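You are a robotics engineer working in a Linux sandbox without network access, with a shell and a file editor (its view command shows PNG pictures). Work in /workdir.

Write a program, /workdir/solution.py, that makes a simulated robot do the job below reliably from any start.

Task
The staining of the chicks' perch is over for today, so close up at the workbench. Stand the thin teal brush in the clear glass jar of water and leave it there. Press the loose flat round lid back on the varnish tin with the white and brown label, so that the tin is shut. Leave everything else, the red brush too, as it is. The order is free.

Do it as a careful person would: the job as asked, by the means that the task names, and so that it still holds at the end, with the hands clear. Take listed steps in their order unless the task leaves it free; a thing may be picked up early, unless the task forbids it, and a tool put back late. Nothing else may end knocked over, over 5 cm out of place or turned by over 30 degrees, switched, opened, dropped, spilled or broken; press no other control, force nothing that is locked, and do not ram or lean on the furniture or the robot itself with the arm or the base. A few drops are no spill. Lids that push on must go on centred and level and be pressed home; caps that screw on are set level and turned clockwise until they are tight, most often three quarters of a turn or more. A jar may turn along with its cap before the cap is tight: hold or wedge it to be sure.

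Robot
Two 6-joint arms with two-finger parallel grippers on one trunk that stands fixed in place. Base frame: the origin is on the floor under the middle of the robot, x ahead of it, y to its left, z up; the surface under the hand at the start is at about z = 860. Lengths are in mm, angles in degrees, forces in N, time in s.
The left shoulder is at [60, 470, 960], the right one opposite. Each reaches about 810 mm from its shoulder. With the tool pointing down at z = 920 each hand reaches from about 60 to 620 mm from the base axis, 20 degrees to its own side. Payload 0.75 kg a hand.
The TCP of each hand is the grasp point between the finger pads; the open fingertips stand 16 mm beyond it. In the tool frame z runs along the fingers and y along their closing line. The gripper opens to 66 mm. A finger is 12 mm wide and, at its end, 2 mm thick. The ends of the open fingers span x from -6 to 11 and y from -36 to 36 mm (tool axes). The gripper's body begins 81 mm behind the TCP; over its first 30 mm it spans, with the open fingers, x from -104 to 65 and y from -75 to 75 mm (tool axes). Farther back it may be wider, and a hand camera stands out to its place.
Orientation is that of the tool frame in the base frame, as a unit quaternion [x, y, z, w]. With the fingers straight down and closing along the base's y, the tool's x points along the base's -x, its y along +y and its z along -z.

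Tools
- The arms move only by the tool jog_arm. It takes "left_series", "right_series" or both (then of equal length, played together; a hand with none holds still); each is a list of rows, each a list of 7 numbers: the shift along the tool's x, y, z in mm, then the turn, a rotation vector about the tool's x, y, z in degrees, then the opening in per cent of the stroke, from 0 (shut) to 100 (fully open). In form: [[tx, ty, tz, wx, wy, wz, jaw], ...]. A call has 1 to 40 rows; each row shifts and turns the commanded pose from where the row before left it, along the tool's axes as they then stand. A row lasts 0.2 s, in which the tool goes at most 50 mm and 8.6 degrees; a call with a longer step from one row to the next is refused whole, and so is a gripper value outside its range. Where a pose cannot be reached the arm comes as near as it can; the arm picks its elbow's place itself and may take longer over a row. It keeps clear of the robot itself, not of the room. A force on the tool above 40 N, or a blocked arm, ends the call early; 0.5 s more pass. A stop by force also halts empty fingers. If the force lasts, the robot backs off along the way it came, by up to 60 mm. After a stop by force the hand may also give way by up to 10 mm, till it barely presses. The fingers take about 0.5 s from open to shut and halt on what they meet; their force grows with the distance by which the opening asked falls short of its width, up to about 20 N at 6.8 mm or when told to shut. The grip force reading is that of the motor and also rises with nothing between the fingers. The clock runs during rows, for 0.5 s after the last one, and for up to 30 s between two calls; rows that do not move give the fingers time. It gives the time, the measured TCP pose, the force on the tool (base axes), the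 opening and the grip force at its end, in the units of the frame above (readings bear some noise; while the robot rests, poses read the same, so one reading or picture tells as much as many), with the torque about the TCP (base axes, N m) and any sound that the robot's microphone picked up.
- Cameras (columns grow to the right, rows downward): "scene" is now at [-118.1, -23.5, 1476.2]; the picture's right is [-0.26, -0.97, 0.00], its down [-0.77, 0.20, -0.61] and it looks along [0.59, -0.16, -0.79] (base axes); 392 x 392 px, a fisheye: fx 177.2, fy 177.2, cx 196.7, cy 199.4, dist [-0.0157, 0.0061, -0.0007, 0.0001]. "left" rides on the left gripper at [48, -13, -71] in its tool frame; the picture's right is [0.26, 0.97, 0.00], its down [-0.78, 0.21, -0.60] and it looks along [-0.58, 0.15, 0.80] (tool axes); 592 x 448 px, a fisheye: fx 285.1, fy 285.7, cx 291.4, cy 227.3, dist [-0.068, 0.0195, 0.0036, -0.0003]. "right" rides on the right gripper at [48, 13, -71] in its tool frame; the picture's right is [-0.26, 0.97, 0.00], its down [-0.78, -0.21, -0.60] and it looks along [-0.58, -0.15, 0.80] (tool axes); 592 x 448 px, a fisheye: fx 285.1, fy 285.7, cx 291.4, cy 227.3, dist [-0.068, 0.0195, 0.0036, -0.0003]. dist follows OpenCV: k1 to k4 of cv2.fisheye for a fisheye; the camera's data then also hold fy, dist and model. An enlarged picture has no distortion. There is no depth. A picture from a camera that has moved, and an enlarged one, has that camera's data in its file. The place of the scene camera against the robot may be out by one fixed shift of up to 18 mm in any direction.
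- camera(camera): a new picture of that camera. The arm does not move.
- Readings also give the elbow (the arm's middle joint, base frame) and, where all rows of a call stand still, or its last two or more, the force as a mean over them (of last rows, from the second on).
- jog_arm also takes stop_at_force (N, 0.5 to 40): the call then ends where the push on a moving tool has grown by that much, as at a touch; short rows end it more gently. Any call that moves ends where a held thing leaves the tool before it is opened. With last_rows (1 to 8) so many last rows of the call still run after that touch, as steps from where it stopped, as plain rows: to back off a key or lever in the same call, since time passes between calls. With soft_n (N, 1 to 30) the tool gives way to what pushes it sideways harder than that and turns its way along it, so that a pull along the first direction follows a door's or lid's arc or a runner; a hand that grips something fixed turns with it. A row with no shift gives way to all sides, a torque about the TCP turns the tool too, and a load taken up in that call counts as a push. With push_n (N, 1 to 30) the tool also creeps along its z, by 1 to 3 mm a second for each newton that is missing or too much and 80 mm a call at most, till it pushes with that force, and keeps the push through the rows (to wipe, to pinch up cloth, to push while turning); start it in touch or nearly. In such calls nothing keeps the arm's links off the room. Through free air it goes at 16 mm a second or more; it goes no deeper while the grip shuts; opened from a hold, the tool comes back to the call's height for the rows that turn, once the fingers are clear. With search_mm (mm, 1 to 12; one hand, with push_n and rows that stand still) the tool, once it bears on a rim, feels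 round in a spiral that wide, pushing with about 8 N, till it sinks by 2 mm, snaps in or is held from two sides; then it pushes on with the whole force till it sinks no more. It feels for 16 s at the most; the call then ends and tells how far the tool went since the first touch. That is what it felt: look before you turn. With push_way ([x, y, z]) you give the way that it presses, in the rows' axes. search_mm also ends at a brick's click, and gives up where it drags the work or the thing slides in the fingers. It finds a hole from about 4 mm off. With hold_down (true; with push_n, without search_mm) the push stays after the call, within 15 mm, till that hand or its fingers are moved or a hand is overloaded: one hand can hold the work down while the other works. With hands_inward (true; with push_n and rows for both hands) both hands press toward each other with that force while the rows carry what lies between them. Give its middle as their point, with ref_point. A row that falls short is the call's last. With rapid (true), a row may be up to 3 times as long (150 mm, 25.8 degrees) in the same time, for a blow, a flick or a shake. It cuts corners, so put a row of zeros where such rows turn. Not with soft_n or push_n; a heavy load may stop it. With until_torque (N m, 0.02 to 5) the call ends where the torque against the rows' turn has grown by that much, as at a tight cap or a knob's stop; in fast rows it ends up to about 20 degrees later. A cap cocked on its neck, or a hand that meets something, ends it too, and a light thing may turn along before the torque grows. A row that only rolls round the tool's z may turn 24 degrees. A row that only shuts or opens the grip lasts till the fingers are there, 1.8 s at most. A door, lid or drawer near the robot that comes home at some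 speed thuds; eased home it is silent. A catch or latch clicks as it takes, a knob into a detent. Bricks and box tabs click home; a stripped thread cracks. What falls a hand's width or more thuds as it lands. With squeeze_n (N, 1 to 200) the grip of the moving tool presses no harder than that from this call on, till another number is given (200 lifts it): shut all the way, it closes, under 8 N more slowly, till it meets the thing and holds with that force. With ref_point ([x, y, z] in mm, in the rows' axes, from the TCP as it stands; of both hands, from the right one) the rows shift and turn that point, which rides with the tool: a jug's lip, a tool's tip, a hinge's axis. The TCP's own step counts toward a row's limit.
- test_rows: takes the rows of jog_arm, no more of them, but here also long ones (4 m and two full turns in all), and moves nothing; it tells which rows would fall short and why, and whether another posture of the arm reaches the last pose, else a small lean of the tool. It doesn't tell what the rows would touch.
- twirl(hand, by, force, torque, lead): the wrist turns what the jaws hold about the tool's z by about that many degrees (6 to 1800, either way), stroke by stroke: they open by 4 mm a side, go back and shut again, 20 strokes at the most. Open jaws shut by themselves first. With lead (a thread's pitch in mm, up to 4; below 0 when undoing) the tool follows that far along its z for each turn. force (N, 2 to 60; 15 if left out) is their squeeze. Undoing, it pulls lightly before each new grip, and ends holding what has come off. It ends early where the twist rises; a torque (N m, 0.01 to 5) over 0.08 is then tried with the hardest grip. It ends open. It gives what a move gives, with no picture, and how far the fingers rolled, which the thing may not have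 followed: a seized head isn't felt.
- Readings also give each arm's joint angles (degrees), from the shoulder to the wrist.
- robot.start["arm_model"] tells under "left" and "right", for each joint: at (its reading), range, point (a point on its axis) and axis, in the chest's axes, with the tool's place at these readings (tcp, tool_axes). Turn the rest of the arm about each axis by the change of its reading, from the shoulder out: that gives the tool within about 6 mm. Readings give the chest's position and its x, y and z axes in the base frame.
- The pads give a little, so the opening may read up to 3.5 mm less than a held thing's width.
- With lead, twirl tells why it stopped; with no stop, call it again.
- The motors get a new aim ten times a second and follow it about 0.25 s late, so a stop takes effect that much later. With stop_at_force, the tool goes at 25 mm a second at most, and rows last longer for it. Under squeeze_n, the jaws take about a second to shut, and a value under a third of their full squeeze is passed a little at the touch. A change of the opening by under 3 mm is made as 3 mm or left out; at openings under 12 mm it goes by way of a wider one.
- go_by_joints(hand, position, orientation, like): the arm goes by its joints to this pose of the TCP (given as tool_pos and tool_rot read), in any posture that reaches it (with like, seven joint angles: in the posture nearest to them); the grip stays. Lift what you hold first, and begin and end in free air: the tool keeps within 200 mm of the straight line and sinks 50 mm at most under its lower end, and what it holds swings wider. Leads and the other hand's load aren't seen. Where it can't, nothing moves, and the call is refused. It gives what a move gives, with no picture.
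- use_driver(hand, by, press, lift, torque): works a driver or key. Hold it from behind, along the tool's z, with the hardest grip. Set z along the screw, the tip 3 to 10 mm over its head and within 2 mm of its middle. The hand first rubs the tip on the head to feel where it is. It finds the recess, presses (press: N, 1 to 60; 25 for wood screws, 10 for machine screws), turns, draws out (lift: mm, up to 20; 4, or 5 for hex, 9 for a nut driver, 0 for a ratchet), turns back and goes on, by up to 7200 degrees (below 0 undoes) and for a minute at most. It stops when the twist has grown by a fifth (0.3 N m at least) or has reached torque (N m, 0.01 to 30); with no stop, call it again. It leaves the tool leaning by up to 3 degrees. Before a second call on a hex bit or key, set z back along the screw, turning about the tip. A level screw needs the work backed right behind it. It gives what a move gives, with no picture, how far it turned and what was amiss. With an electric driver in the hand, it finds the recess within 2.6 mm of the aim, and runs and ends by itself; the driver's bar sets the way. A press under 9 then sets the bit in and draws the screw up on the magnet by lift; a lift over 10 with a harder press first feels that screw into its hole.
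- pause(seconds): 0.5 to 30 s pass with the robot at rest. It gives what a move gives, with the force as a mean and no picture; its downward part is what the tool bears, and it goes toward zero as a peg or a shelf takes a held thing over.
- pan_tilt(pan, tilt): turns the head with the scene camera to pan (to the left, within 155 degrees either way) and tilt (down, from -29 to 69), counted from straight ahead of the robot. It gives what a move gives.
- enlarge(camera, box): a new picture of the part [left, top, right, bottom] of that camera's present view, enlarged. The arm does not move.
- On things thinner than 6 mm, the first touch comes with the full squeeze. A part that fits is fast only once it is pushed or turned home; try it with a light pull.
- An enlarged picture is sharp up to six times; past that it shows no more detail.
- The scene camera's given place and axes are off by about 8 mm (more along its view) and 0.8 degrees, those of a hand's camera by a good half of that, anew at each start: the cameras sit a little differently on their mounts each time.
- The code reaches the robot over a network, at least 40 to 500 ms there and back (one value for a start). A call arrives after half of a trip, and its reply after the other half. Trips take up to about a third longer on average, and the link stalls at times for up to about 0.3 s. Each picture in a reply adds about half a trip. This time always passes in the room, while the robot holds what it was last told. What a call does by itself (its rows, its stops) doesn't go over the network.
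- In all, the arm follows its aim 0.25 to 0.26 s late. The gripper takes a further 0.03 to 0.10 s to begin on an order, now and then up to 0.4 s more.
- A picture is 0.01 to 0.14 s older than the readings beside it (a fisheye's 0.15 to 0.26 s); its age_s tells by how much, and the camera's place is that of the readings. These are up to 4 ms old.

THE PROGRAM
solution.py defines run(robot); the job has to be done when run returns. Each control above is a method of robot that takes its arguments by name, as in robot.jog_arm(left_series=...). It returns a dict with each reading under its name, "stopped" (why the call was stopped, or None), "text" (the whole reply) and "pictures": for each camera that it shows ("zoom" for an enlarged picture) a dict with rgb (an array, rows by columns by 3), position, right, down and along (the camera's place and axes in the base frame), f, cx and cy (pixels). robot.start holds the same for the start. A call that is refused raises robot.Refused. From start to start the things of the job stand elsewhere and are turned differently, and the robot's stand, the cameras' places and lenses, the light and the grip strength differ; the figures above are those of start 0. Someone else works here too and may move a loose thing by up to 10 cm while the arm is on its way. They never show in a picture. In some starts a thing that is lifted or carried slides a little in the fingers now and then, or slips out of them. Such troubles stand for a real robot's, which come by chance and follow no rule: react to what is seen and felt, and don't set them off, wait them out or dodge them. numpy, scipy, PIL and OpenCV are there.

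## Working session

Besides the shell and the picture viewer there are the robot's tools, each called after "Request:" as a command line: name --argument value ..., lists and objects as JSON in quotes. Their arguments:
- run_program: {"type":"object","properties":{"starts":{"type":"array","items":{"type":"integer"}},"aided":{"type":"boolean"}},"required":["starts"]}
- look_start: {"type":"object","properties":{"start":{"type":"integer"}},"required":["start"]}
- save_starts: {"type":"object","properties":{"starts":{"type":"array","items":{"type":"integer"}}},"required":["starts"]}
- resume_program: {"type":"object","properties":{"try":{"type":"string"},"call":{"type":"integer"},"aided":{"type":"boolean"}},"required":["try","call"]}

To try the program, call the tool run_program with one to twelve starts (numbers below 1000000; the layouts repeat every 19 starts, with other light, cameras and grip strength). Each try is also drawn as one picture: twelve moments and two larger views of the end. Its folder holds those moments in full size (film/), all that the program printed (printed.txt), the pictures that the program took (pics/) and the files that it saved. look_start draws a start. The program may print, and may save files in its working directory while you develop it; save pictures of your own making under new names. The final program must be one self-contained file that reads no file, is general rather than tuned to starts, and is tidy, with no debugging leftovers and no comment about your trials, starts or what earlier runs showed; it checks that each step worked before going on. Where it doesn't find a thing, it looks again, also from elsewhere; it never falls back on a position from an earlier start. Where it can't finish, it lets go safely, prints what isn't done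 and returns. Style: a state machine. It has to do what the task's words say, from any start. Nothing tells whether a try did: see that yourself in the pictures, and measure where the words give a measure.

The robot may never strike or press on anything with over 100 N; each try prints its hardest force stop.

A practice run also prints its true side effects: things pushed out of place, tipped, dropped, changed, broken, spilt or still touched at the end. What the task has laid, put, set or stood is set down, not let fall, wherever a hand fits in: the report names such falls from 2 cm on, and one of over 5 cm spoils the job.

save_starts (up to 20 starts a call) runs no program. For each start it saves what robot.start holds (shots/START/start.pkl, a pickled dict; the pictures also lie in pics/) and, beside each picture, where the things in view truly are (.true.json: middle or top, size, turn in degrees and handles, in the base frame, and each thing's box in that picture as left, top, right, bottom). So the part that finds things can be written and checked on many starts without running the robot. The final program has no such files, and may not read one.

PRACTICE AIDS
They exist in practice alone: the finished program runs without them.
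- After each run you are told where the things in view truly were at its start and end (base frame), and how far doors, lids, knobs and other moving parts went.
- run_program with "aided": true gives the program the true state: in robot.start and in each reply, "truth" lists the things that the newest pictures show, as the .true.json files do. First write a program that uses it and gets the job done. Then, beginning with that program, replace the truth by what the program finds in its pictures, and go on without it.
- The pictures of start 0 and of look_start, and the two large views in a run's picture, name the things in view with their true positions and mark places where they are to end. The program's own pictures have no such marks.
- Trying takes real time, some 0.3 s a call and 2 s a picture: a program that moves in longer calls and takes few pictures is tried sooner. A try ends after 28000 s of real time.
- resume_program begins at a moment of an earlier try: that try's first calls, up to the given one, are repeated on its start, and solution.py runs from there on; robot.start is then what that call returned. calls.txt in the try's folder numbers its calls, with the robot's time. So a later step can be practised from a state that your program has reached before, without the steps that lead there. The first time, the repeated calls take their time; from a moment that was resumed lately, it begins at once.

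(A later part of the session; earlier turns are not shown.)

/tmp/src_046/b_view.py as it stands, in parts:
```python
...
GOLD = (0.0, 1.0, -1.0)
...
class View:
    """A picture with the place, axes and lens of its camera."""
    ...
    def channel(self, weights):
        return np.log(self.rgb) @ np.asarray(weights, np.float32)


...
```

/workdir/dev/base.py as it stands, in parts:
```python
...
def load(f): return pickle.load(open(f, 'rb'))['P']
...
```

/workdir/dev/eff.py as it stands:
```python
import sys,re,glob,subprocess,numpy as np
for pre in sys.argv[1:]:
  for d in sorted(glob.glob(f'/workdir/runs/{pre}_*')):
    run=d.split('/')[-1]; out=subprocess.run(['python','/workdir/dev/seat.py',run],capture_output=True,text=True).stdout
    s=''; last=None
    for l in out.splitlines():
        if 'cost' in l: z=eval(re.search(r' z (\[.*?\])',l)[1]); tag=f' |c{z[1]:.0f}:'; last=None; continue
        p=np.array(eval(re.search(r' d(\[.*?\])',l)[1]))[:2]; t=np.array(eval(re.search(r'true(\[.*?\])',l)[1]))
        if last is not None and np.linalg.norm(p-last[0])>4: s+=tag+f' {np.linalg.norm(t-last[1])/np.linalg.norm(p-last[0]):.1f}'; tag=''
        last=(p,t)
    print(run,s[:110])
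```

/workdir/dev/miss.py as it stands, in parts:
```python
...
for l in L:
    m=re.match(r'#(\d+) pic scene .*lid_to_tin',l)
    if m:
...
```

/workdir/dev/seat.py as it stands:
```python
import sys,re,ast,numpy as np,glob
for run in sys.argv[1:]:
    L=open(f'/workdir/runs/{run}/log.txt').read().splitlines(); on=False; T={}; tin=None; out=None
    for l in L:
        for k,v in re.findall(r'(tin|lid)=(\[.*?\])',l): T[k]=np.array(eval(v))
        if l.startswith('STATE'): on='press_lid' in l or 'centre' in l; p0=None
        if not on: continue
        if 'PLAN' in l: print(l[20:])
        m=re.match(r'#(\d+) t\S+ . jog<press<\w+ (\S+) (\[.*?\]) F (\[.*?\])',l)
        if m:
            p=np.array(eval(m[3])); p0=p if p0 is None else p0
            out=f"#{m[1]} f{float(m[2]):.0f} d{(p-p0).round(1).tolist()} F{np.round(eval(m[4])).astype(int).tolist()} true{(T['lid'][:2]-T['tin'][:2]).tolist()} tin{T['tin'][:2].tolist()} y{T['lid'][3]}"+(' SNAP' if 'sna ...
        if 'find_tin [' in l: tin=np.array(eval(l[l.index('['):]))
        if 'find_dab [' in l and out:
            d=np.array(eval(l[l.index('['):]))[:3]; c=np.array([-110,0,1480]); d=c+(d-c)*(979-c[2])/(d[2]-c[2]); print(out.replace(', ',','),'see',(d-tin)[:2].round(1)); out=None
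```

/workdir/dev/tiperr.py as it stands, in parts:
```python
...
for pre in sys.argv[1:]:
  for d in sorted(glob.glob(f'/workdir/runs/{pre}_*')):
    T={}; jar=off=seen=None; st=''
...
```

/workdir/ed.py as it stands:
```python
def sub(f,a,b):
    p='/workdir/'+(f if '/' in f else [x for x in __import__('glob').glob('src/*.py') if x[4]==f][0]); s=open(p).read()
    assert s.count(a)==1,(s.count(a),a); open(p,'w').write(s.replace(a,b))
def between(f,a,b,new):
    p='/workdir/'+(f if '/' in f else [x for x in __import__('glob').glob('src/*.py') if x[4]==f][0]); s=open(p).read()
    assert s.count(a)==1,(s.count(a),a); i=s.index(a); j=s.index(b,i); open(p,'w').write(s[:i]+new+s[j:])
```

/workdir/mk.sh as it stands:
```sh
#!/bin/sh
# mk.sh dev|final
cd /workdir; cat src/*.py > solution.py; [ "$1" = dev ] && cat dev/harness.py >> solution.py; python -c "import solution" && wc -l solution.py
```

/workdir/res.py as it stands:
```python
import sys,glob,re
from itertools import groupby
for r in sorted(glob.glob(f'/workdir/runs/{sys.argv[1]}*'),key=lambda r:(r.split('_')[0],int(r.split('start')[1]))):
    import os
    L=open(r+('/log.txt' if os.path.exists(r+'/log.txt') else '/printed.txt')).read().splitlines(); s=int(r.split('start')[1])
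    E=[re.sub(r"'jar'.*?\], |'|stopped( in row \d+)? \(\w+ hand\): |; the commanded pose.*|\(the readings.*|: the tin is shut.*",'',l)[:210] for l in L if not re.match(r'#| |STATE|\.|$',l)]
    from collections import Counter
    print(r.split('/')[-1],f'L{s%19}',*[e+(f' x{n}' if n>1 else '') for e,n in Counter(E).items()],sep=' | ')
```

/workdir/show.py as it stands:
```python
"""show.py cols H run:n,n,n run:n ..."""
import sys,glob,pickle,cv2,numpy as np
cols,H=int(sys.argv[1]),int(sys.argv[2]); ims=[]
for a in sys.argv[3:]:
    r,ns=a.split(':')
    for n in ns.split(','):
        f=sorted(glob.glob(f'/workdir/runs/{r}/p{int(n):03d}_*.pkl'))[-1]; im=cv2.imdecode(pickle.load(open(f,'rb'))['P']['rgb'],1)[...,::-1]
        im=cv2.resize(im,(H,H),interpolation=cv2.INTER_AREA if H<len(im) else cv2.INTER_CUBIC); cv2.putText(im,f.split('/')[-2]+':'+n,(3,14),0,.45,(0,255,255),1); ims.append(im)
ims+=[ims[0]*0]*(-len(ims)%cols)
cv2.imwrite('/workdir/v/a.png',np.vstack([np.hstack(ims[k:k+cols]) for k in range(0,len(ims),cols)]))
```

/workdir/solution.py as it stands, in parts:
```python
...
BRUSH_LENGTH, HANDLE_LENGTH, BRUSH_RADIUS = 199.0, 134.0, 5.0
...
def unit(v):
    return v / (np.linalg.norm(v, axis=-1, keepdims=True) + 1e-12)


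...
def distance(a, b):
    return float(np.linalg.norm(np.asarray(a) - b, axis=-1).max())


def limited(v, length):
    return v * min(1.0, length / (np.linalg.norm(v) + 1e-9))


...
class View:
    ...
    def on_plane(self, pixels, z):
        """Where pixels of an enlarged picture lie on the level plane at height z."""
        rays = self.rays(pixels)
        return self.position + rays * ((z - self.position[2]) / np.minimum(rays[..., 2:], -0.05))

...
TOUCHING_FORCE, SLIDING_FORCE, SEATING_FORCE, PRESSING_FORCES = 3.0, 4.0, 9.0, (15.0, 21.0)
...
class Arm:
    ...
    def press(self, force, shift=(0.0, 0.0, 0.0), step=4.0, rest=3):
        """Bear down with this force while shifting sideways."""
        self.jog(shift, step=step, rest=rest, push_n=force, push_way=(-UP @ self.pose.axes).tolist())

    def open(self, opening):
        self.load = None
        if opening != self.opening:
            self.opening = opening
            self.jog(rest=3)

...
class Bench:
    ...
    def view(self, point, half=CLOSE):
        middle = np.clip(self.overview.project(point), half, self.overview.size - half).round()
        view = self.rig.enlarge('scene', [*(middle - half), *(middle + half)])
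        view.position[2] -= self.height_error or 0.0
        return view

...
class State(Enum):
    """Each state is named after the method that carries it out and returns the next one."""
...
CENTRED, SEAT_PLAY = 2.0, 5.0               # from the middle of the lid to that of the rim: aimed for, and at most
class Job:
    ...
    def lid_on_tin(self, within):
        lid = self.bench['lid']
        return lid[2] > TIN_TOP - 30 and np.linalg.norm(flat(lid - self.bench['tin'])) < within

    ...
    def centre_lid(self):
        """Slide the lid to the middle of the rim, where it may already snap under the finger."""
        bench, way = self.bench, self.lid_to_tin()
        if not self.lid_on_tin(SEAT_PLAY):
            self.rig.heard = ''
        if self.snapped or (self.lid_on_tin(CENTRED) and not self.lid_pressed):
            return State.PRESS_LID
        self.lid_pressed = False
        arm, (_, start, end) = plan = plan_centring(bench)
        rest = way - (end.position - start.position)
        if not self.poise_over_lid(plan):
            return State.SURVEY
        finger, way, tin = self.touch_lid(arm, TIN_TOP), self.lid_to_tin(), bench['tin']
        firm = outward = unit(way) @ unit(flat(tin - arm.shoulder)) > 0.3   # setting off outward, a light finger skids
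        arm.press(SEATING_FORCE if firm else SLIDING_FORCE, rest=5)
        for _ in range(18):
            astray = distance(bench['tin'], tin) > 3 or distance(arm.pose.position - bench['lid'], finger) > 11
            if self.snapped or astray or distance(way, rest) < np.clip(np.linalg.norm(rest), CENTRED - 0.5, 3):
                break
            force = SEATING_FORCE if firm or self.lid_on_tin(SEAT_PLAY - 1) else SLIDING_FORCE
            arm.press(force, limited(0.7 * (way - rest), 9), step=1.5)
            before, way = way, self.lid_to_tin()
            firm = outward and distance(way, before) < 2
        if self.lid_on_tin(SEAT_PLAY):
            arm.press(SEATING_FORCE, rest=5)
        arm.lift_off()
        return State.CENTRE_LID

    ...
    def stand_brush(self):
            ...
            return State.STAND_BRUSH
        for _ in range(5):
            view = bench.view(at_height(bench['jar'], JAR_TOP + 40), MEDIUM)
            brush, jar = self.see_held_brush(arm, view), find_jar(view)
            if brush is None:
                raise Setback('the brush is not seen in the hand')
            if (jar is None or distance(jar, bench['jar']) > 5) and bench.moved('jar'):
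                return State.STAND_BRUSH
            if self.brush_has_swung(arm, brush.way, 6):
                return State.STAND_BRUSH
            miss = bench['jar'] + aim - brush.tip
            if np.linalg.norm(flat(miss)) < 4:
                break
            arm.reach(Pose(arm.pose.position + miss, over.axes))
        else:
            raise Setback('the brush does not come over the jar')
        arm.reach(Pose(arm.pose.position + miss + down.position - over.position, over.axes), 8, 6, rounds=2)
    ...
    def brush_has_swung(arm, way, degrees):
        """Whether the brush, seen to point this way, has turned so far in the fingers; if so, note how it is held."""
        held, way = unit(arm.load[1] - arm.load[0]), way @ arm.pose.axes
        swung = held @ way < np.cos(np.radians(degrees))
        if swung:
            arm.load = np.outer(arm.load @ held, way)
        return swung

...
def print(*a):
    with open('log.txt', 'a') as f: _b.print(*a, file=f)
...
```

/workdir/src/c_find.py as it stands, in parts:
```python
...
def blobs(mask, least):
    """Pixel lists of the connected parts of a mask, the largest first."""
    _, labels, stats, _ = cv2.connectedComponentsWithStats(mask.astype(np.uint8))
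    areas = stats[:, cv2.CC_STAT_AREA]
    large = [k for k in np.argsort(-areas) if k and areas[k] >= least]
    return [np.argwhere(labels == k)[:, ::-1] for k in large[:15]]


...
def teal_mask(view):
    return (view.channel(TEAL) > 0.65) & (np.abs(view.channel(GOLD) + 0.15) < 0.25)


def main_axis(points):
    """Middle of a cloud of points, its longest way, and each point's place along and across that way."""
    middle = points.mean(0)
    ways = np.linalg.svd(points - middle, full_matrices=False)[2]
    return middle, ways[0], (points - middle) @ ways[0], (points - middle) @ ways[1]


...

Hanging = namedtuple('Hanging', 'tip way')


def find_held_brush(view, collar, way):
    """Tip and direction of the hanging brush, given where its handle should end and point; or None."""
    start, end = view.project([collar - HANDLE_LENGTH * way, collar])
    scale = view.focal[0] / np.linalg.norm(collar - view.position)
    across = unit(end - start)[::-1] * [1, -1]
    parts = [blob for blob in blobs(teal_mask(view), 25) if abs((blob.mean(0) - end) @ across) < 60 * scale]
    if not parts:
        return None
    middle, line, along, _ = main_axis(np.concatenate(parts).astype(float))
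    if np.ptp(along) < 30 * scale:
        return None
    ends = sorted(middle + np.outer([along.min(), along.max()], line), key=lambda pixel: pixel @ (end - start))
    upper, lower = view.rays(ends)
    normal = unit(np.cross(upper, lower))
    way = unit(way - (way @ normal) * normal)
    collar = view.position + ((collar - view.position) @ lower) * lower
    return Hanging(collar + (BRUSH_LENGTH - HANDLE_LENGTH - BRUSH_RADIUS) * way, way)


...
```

```bash
cd /workdir; python res.py 052 | cut -c1-300; python dev/eff.py 052; python dev/seat.py 052_start153 | cut -c1-130; grep -h "passed its limit" runs/052_start153/log.txt | head -1| cut -c1-160;  grep -A400 -m1 "STATE take_brush" runs/052_start134/log.txt | grep "STATE\|PLAN\|find_held\|^[a-z_]*:\|reach<stand_brush\|br=\|find_brush" | sed 's/, /,/g; s/ F \[[^]]*\]//' | cut -c1-150 | head -40; for d in runs/052_*; do grep find_held $d/log.txt | tail -1; done
```

```text
052_start21 | L2 | take_brush: the brush has been moved | Done | END {survey: 4, centre_lid: 2, take_brush: 2} {br: [413, 129, 953, -104, 119, 864], tin: [458, -210, 918, -73, 0], lid: [458, -210, 979, -69, 0, 978]}
052_start108 | L13 | take_brush: the brush has been moved | Done | END {survey: 4, centre_lid: 2, take_brush: 2} {br: [408, -17, 962, 79, 75, 864], tin: [418, -229, 918, 55, 0], lid: [418, -229, 979, -71, 0, 978]}
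052_start122 | L8 | Done | END {survey: 3, centre_lid: 2} {br: [407, 105, 962, 91, 76, 864], tin: [444, -14, 918, -177, 0], lid: [444, -14, 979, -49, 0, 978]}
052_start124 | L10 | Done | END {survey: 3, centre_lid: 2} {br: [404, -34, 962, 41, 75, 864], tin: [469, -249, 918, -170, 0], lid: [469, -249, 979, -70, 0, 978]}
052_start134 | L1 | take_brush: the brush has been moved | stand_brush: tried too often | Not done: the teal brush does not stand in the jar. | END {survey: 4, centre_lid: 2, take_brush: 4, recover: 2, stand_brush: 10} {br: [309, 202, 865, -139, 0, 860], tin: [410, 37, 918, 165, 0], lid: [410, 37, 9
052_start153 | L1 | centre_lid: jog_arm was stopped: the force on the tool passed its limit at 40 N  | Done | END {survey: 4, centre_lid: 2, stand_brush: 2} {br: [428, 220, 963, 115, 81, 865], tin: [410, 37, 918, 165, 0], lid: [408, 34, 979, -133, 0, 977]}
052_start172 | L1 | Done | END {survey: 3, centre_lid: 2, stand_brush: 2} {br: [426, 220, 963, 109, 78, 864], tin: [410, 37, 918, 165, 0], lid: [410, 37, 979, -133, 0, 978]}
052_start179 | L8 | centre_lid: the lid is not where it should be | Done | END {survey: 4, centre_lid: 3, stand_brush: 2} {br: [390, 105, 962, 69, 76, 864], tin: [444, -14, 918, -177, 0], lid: [444, -14, 979, -51, 0, 978]}
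052_start108  |c0: 1.1 0.9 1.1 0.9
052_start122  |c14: 0.0 1.0 1.0 1.0 1.0
052_start124  |c0: 1.0 1.0 1.0 1.0
052_start134  |c0: 1.1 1.1 0.9 1.0
052_start153  |c0: 1.1 1.0 1.1 1.0
052_start172  |c-7: 1.1 1.1 1.0 0.9
052_start179  |c7: 1.1 |c14: 1.1 1.0 0.9
052_start21  |c0: 1.1 1.0 1.0 1.1
 left cost/room [153.2, 1000.0] z [-3.0, 0.0, -57.2] q [55.6, 12.1, 77.0, -0.5, 73.7, -0.8] off [-7.0, -23.3, 0.0]
#104 f3 d[0.0,0.0,0.0] F[15,-19,13] true[-23,17] tin[409,37] y-132 see [-23.  17.]
#108 f9 d[4.9,-5.5,0.2] F[6,-9,30] true[-18,11] tin[409,37] y-132 see [-17.8  10.8]
#110 f4 d[9.7,-10.7,0.1] F[-4,4,21] true[-13,6] tin[409,37] y-133 see [-11.4   5.3]
#112 f4 d[13.9,-14.0,-0.2] F[-19,20,16] true[-9,2] tin[409,37] y-133 see [-9.1  2.3]
#114 f4 d[19.8,-17.7,-0.1] F[-19,18,18] true[-3,-2] tin[409,37] y-133 see [-3.5 -1.5]
#116 f9 d[21.0,-18.6,0.0] F[-2,-5,33] true[-2,-2] tin[409,37] y-133 see [-2.7 -1.8]
#118 f9 d[21.9,-19.7,1.0] F[-3,2,-1] true[-2,-3] tin[410,37] y-133 SNAP see [-1.2 -2.6]
 left cost/room [481.1, 86.2] z [-15.8, 0.0, -55.1] q [51.9, 3.7, 97.7, 0.7, 43.4, -1.2] off [12.6, -7.3, 0.0]
#118 t119.3 l jog<press<centre_lid 9.0 [409.9, 36.3, 997.5] F [-2.7, 2.3, -1.4] w 0.0 tin=[410, 37, 918, 165, 0] lid=[408, 34, 979, -133, 0, 977] heard: snap st
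STATE take_brush
  PLAN take the brush left cost/room [129.7,20.1] z [-10.0,0.0,-56.4] q [63.1,-2.0,112.7,-9.8,73.0,113.1] off [22.5,-23.4,0.0]
      find_brush [[308.1,328.7,865.0],[171.6,183.9,865.0]]
      find_brush [[355.4,297.0,865.0],[206.9,164.5,865.0]]
#164 t175.7 l jog<reach<take_brush  [315.8,254.1,899.4] w 25.9 br=[307,207,865,-136,0,860]
take_brush: the brush has been moved
STATE recover
STATE survey
      find_brush [[347.5,287.2,865.0],[205.6,147.7,865.0]]
      find_brush [[348.2,288.0,865.0],[206.3,148.6,865.0]]
      find_brush [[347.1,286.9,865.0],[205.1,147.4,865.0]]
STATE take_brush
  PLAN take the brush left cost/room [159.7,15.0] z [-19.6,0.0,-53.8] q [65.6,12.6,98.5,-19.3,76.8,115.9] off [41.3,-25.5,0.0]
      find_brush [[356.2,275.9,865.0],[199.6,153.2,865.0]]
STATE take_brush
  PLAN take the brush left cost/room [149.7,14.8] z [-10.0,0.0,-56.4] q [59.1,4.0,105.4,-10.6,70.5,90.7] off [41.3,-25.5,0.0]
      find_brush [[347.3,286.6,865.0],[204.8,147.6,865.0]]
STATE take_brush
  PLAN take the brush left cost/room [149.7,12.6] z [-10.0,0.0,-56.4] q [59.3,4.9,104.2,-10.5,71.8,96.9] off [41.3,-25.5,0.0]
      find_brush [[347.2,286.7,865.0],[204.9,147.6,865.0]]
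      find_brush [[393.3,255.7,865.0],[239.0,130.0,865.0]]
#215 t223.1 l jog<take_brush<w  [344.9,225.0,878.4] w 7.2 br=[308,205,865,-140,2,860]
#216 t225.5 l jog<reach<take_brush  [343.3,226.5,915.8] w 7.2 br=[305,206,903,-141,5,896]
STATE stand_brush
  PLAN stand the brush in the jar left cost/room [37.7,7.3] z [-57.3,0.0,2.0] q [7.0,-1.7,115.5,99.9,73.4,-115.6] off [33.1,-15.7,0.0]
#217 t226.9 l swing<travel<stand_brush  [342.8,226.4,1012.2] w 7.2 [46,5,94,-10,84,81] [-10,85,81] br=[304,206,1002,-141,9,990]
#218 t228.4 l swing<travel<stand_brush  [313.9,211.6,1041.1] w 7.2 [36,1,94,17,87,34] [17,87,34] br=[266,215,1055,178,27,1008]
#219 t229.9 l swing<travel<stand_brush  [318.8,187.3,1043.6] w 7.2 [27,0,103,44,79,-16] [45,79,-16] br=[279,211,1049,145,45,1035]
#220 t231.4 l swing<travel<stand_brush  [362.9,186.1,1103.2] w 7.2 [17,0,106,70,77,-61] [71,77,-61] br=[338,203,1082,143,65,1013]
#221 t232.9 l swing<travel<stand_brush  [429.2,232.8,1145.7] w 7.2 [7,-1,114,99,73,-113] [99,73,-113] br=[439,232,1113,164,88,1014]
#222 t233.8 l swing<travel<stand_brush  [427.5,233.6,1140.4] w 7.2 [7,-1,115,99,73,-115] [100,73,-116] br=[439,233,1108,161,88,1008]
#223 t235.1 l jog<reach<stand_brush  [427.5,234.3,1140.8] w 7.2 br=[439,234,1109,166,88,1009]
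#224 t236.4 l jog<reach<stand_brush  [425.2,235.8,1146.2] w 7.2 br=[437,235,1114,165,88,1014]
      find_held_brush [[406.9,249.4,1014.6],[0.0,0.0,-1.0]]
STATE stand_brush
  PLAN stand the brush in the jar left cost/room [64.4,8.7] z [-57.1,-1.6,-5.1] q [7.6,5.8,101.5,86.5,84.0,-105.3] off [33.1,-15.7,0.0]
#228 t238.6 l swing<travel<stand_brush  [425.5,235.7,1146.2] w 7.2 [7,-2,115,99,73,-114] [99,73,-113] br=[436,235,1114,165,88,1014]
#229 t239.7 l swing<travel<stand_brush  [423.0,222.1,1150.3] w 7.2 [8,5,101,86,84,-103] [86,84,-103] br=[428,228,1117,115,81,1018]
#230 t241.0 l jog<reach<stand_brush  [423.1,221.0,1150.0] w 7.2 br=[429,226,1117,104,81,1017]
#232 pic scene enlarge<view<track br=[429,226,1116,104,81,1017]
      find_held_brush [[418.0, -5.0, 863.7], [0.0, 0.1, -1.0]]
      find_held_brush [[404.7, 143.7, 866.8], [-0.0, 0.1, -1.0]]
      find_held_brush [[414.2, -29.5, 866.8], [0.0, 0.1, -1.0]]
      find_held_brush [[390.9, 273.1, 1012.9], [-0.0, 0.3, -1.0]]
      find_held_brush [[414.1, 239.3, 867.3], [0.0, 0.1, -1.0]]
      find_held_brush [[402.1, 240.2, 866.3], [0.0, 0.2, -1.0]]
      find_held_brush [[417.9, 120.5, 866.0], [0.0, 0.1, -1.0]]
      find_held_brush [[418.4, 109.3, 868.1], [0.0, -0.0, -1.0]]
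```

```bash
cd /workdir; grep -A400 -m1 "^#229 " runs/052_start134/log.txt | grep "PLAN\|find_held\|reach<stand_brush" | sed 's/, /,/g; s/ F \[[^]]*\]//; s/stand the brush in the jar//' | cut -c1-120 | head -14; grep -B9 -m1 "the lid is not where" runs/052_start179/log.txt | sed 's/, /,/g' | cut -c1-140; n=$(grep -B3 -m1 "the lid is not where" runs/052_start179/log.txt | grep -o '^#[0-9]* pic' | tail -1 | tr -dc 0-9); m=$(grep -B1 "find_held" runs/052_start134/log.txt | grep -o '^#[0-9]* pic' | head -2 | tr -dc '0-9\n' | paste -sd,); python show.py 3 400 052_start179:$n 052_start134:$m
```

```text
#230 t241.0 l jog<reach<stand_brush  [423.1,221.0,1150.0] w 7.2 br=[429,226,1117,104,81,1017]
      find_held_brush [[401.4,257.1,1015.8],[0.0,0.2,-1.0]]
#234 t243.9 l jog<reach<stand_brush  [414.8,220.3,1131.9] w 7.2 br=[421,225,1099,115,81,1000]
#235 t245.2 l jog<reach<stand_brush  [413.4,220.4,1134.3] w 7.2 br=[419,225,1101,114,81,1002]
#236 t246.4 l jog<reach<stand_brush  [411.2,220.5,1139.8] w 7.2 br=[418,225,1107,110,82,1007]
      find_held_brush [[390.9,249.2,1005.3],[0.0,0.1,-1.0]]
#238 t248.5 l jog<reach<stand_brush  [411.8,227.1,1140.3] w 7.2 br=[418,232,1107,112,82,1008]
      find_held_brush [[393.1,251.0,1005.5],[0.0,0.1,-1.0]]
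#240 t250.4 l jog<reach<stand_brush  [409.1,233.2,1140.3] w 7.2 br=[416,238,1107,109,81,1008]
      find_held_brush [[393.8,252.7,1005.8],[0.1,0.0,-1.0]]
  PLAN  left cost/room [58.4,11.2] z [-56.1,-4.7,-10.8] q [8.0,4.8,98.8,80.6,82.6,-97.7] off [33.1,-15.7,0.0]
#245 t255.4 l jog<reach<stand_brush  [423.0,221.9,1144.0] w 7.2 br=[425,231,1110,113,75,1012]
      find_held_brush [[393.3,272.2,1010.8],[-0.0,0.3,-1.0]]
  PLAN  left cost/room [66.4,7.4] z [-57.2,-2.4,-3.2] q [7.5,6.1,102.4,88.4,84.6,-105.9] off [33.1,-15.7,0.0]
      find_dab [472.0,-37.4,942.3,-0.8,-3.9]
#95 pic scene enlarge<view<lid_to_tin
      find_tin [458.8,-19.5,918.5]
      find_dab [458.5,-36.8,955.7,0.0,-2.4]
#96 t91.9 r jog<press<centre_lid 9.0 [411.6,-45.8,998.6] F [-0.9,-1.3,9.2] w 0.0 lid=[419,-30,979,-52,0,977]
#97 t94.2 r jog<press<centre_lid 9.0 [417.2,-40.3,998.6] F [-2.0,-0.8,24.1] w 0.0 lid=[425,-24,979,-52,0,977]
#98 pic scene enlarge<view<lid_to_tin
      find_tin [455.8,-19.8,918.5]
      find_dab None
centre_lid: the lid is not where it should be
```

View /workdir/v/a.png

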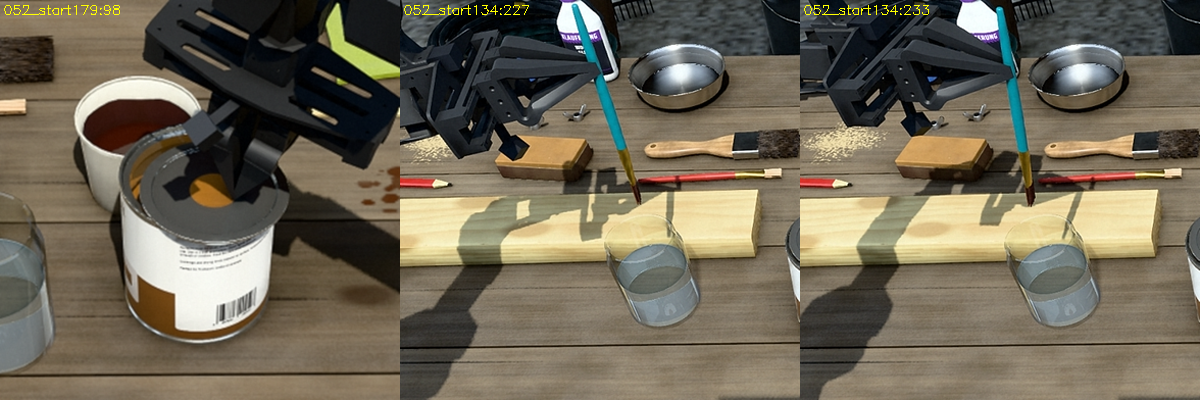

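```bash
cd /workdir; sed -n '/^def teal_mask/,/^def find_brush/p; /^def find_dab/,/^def find_lid/p' src/c_find.py; sed -n '/^def blobs/,/^def [a-z_]*(.*):$/p; /^def main_axis/,/^$/p' src/b_view.py src/c_find.py | head -30; cat > dev/tm.py <<'E'
import sys,pickle,glob; sys.path.insert(0,'/workdir')
from solution import *
ims=[]
for n in sys.argv[2].split(','):
    D=pickle.load(open(glob.glob(f'/workdir/runs/{sys.argv[1]}/p{int(n):03d}_*.pkl')[0],'rb')); P=dict(D['P']); P['rgb']=cv2.imdecode(P['rgb'],1); v=View(P,D['gains'])
    im=P['rgb'].copy(); im[teal_mask(v)>0]=(255,0,255); ims.append(cv2.resize(im,(420,420))[...,::-1])
cv2.imwrite('/workdir/v/a.png',np.hstack(ims))
E
python dev/tm.py 052_start134 237,241
```

```text
def find_dab(view, z, doubt, least_likeness=0.73):
    """Pose of the round dab on the lid, which lies about level within doubt of the height z; or None."""
    for blob in blobs(cv2.morphologyEx(orange(view.rgb).astype(np.uint8), cv2.MORPH_OPEN, np.ones((5, 5))), 60):
        (x, y), radius = cv2.minEnclosingCircle(view.on_plane(blob, z)[:, :2].astype(np.float32))
        if 0.65 < radius / DAB_RADIUS < 1.5:
            dab, likeness = fit_dab(view, np.array([x, y, z]))
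            if likeness > least_likeness and abs(dab.position[2] - z) < doubt:
                return dab
    return None


def find_lid(view):
def teal_mask(view):
    return (view.channel(TEAL) > 0.65) & (np.abs(view.channel(GOLD) + 0.15) < 0.25)


def main_axis(points):
    """Middle of a cloud of points, its longest way, and each point's place along and across that way."""
    middle = points.mean(0)
    ways = np.linalg.svd(points - middle, full_matrices=False)[2]
    return middle, ways[0], (points - middle) @ ways[0], (points - middle) @ ways[1]


def find_handles(view):
    """The two ends of each thin teal stick, taken to lie on the bench."""
    found = []
    for blob in blobs(cv2.morphologyEx(teal_mask(view).astype(np.uint8), cv2.MORPH_CLOSE, np.ones((5, 5))), 60):
        middle, way, along, across = main_axis(view.on_plane(blob, BENCH + BRUSH_RADIUS))
        if 35 < np.ptp(along) < 1.25 * HANDLE_LENGTH and across.std() < BRUSH_RADIUS:
            found.append((middle + along.min() * way, middle + along.max() * way))
    return found


def find_brush(view):
def blobs(mask, least):
    """Pixel lists of the connected parts of a mask, the largest first."""
    _, labels, stats, _ = cv2.connectedComponentsWithStats(mask.astype(np.uint8))
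    areas = stats[:, cv2.CC_STAT_AREA]
    large = [k for k in np.argsort(-areas) if k and areas[k] >= least]
    return [np.argwhere(labels == k)[:, ::-1] for k in large[:15]]


def find_mount_error(view, position, axes, width):
def main_axis(points):
    """Middle of a cloud of points, its longest way, and each point's place along and across that way."""
    middle = points.mean(0)
    ways = np.linalg.svd(points - middle, full_matrices=False)[2]
    return middle, ways[0], (points - middle) @ ways[0], (points - middle) @ ways[1]
```

View /workdir/v/a.png

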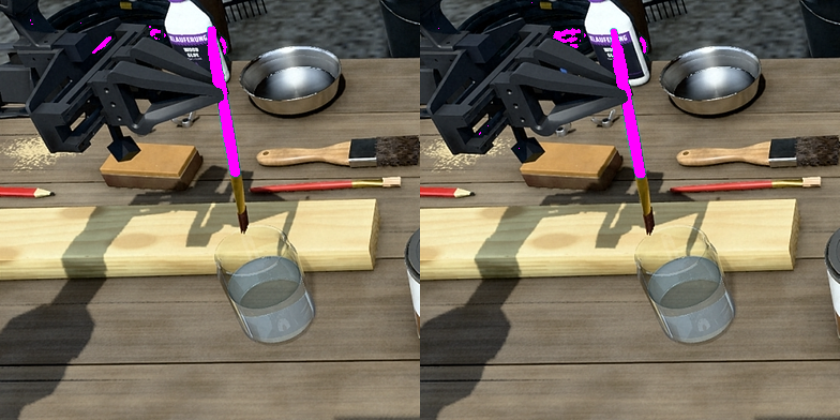

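```bash
cd /workdir; cp solution.py /tmp/sol_052.py; cat > /tmp/e4.py <<'E'
import sys; sys.path.insert(0,'/workdir')
from ed import *
sub('g',"""            force = SEATING_FORCE if firm or self.lid_on_tin(SEAT_PLAY - 1) else SLIDING_FORCE
            arm.press(force, limited(0.7 * (way - rest), 9), step=1.5)
""","""            arm.press(SEATING_FORCE if firm else SLIDING_FORCE, limited(0.7 * (way - rest), 9), step=1.5)
""")
sub('g',"firm = outward and distance(way, before) < 2\n","firm = outward and distance(way, before) < 2 and not self.lid_on_tin(2 * SEAT_PLAY)\n")
between('c',"    across = unit(end - start)[::-1] * [1, -1]\n","    if np.ptp(along) < 30 * scale",'''    parts = near_line(blobs(teal_mask(view), 25), end, unit(end - start), 60 * scale)
    if not parts:
        return None
    brightest = max(parts, key=lambda blob: view.rgb[blob[:, 1], blob[:, 0], 1].sum())
    parts = near_line(parts, *main_axis(brightest)[:2], BRUSH_RADIUS * scale)
    middle, line, along, _ = main_axis(np.concatenate(parts))
''')
sub('c',"""Hanging = namedtuple('Hanging', 'tip way')

""",'''def near_line(parts, pixel, way, width):
    """Those parts of a mask whose middle lies within this width of a line through the pixel."""
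    return [part for part in parts if abs((part.mean(0) - pixel) @ [way[1], -way[0]]) < width]

''')
sub('c',"def teal_mask(view):","Hanging = namedtuple('Hanging', 'tip way')\n\n\ndef teal_mask(view):")
sub('g',"if self.brush_has_swung(arm, brush.way, 6):","if self.brush_has_swung(arm, brush.way, 5 + 1.5 * self.tries[State.STAND_BRUSH]):")
E
python /tmp/e4.py; ./mk.sh final; cat > dev/held.py <<'E'
import sys,pickle,glob,re; sys.path.insert(0,'/workdir')
from solution import *
for pre in sys.argv[1:]:
  for d in sorted(glob.glob(f'/workdir/runs/{pre}_*')):
    n=None; o=[]
    for l in open(d+'/log.txt'):
        m=re.match(r'#(\d+) pic',l)
        if m: n=int(m[1])
        if 'find_held_brush [' in l:
            old=np.array(eval(l[l.index('['):])); D=pickle.load(open(f'{d}/p{n:03d}_scene.pkl','rb')); P=dict(D['P']); P['rgb']=cv2.imdecode(P['rgb'],1); v=View(P,D.get('gains',1.)); v.position[2]-=D['dz'] or 0
            w=unit(old[1]); new=find_held_brush(v,old[0]-60*w,w); b=blobs(teal_mask(v),25)
            g=np.median(v.rgb[b[0][:,1],b[0][:,0],1])
            o.append('None' if new is None else f'{distance(new.tip,old[0]):.0f}')
    print(d.split('/')[-1].replace('_start','/'),f'g{g:.0f}:',*o,end=' | ')
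E
python dev/held.py 043 045 051 052; grep -B3 -A3 "^Hanging" src/c_find.py; sed -n '/^def brush_in_jar/,/^def /p' src/c_find.py; sed -n '/def channel/,/^$/p' src/b_view.py
```

```text
1377 solution.py
043/19 g143: 0 1 | 043/26 g116: 0 0 | 043/37 g146: 0 0 | 043/42 g129: 1 | 043/43 g145: 1 1 | 043/51 g132: 2 1 | 043/56 g129: 0 0 | 043/64 g161: 0 0 | 043/70 g144: 1 1 | 043/73 g153: 1 1 | 045/108 g139: 1 1 1 | 045/112 g164: 2 1 1 | 045/113 g143: 0 0 | 045/114 g139: 0 1 | 045/115 g139: 2 6 2 1 | 045/116 g157: 1 1 1 | 045/117 g156: 0 1 2 | 045/118 g133: 1 1 | 045/119 g137: 1 2 | 045/120 g133: 2 | 045/121 g150: 2 0 0 | 045/122 g150: 1 2 | 051/117 g145: 0 0 | 051/122 g147: 1 1 | 051/131 g121: 8 7 | 051/134 g136: 6 8 3 3 3 | 051/141 g140: 0 0 | 051/153 g141: 1 1 | 051/160 g139: 0 0 | 051/20 g178: 1 18 23 | 051/24 g157: 1 1 | 051/43 g144: 0 0 | 052/108 g136: 1 1 1 | 052/122 g141: 0 0 0 | 052/124 g115: 1 1 2 | 052/134 g156: 2 0 6 11 17 1 1 8 14 1 0 5 11 17 1 3 17 1 | 052/153 g138: 1 0 1 1 | 052/172 g145: 6 0 0 0 | 052/179 g129: 1 2 2 2 | 052/21 g139: 0 0 0 |     return next((jar for jar in fits if jar is not None), None)


Hanging = namedtuple('Hanging', 'tip way')


def teal_mask(view):
def brush_in_jar(view, jar):
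    """Whether a teal handle rises from the jar's floor over its rim."""
    floor = lattice((-36, 36, 6), (-36, 36, 6), (0, 0, 1))
    tips = at_height(jar, BENCH + JAR_FLOOR) + floor[np.linalg.norm(floor, axis=1) < WATER_RADIUS, None]
    rests = at_height(jar, JAR_TOP) + (MOUTH_RADIUS - BRUSH_RADIUS) * spokes(np.arange(0.0, 360.0, 5.0))
    handles = tips[:, :, None] + unit(rests - tips)[:, :, None] * np.linspace(85, BRUSH_LENGTH - 10, 15)[:, None]
    teal = cv2.dilate(teal_mask(view).astype(np.uint8), np.ones((3, 3)))
    return np.nan_to_num(view.read(teal, handles.reshape(-1, 15, 3))).mean(1).max() > 0.7


def find_edge(view, lid):
    def channel(self, weights):
        return np.log(self.rgb) @ np.asarray(weights, np.float32)
```

```bash
cd /workdir; cat > dev/floor.py <<'E'
import sys,pickle,glob,re; sys.path.insert(0,'/workdir')
import solution as S
from solution import *
old=S.teal_mask; lows={}
for pre in sys.argv[1:]:
  for d in sorted(glob.glob(f'/workdir/runs/{pre}_*')):
    for l in open(d+'/log.txt'):
        m=re.match(r'#(\d+) pic (\w+)',l)
        if m: n,cam=int(m[1]),m[2]
        if (m and 'look<take_brush' in l) or ('find_brush [' in l and cam=='scene'):
            D=pickle.load(open(f'{d}/p{n:03d}_{cam}.pkl','rb')); P=dict(D['P']); P['rgb']=cv2.imdecode(P['rgb'],1); v=View(P,D.get('gains',1.))
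            for b in blobs(old(v),60):
                _,_,al,ac=main_axis(v.on_plane(b,865))
                if 35<np.ptp(al)<170 and ac.std()<5: lows.setdefault(cam=='scene',[]).append(int(np.percentile(v.rgb[b[:,1],b[:,0],1],10))); break
for k,v in lows.items(): print('scene' if k else 'hand',len(v),sorted(v)[:25])
E
python dev/floor.py 043 051 052
```

```text
scene 136 [57, 58, 59, 59, 59, 60, 61, 64, 65, 68, 70, 70, 71, 72, 73, 74, 75, 75, 76, 77, 78, 78, 79, 79, 80]
hand 83 [54, 59, 60, 60, 61, 66, 67, 67, 68, 68, 70, 71, 71, 71, 73, 73, 74, 74, 74, 75, 76, 76, 76, 77, 77]
```

```bash
cd /workdir; cat > /tmp/e5.py <<'E'
import sys; sys.path.insert(0,'/workdir')
from ed import *
sub('c',"(np.abs(view.channel(GOLD) + 0.15) < 0.25)\n","(np.abs(view.channel(GOLD) + 0.15) < 0.25) & (view.rgb[..., 1] > 35)\n")
E
python /tmp/e5.py; ./mk.sh dev; awk 'length>120{print FILENAME": "FNR}' src/*
```

```text
1435 solution.py
```

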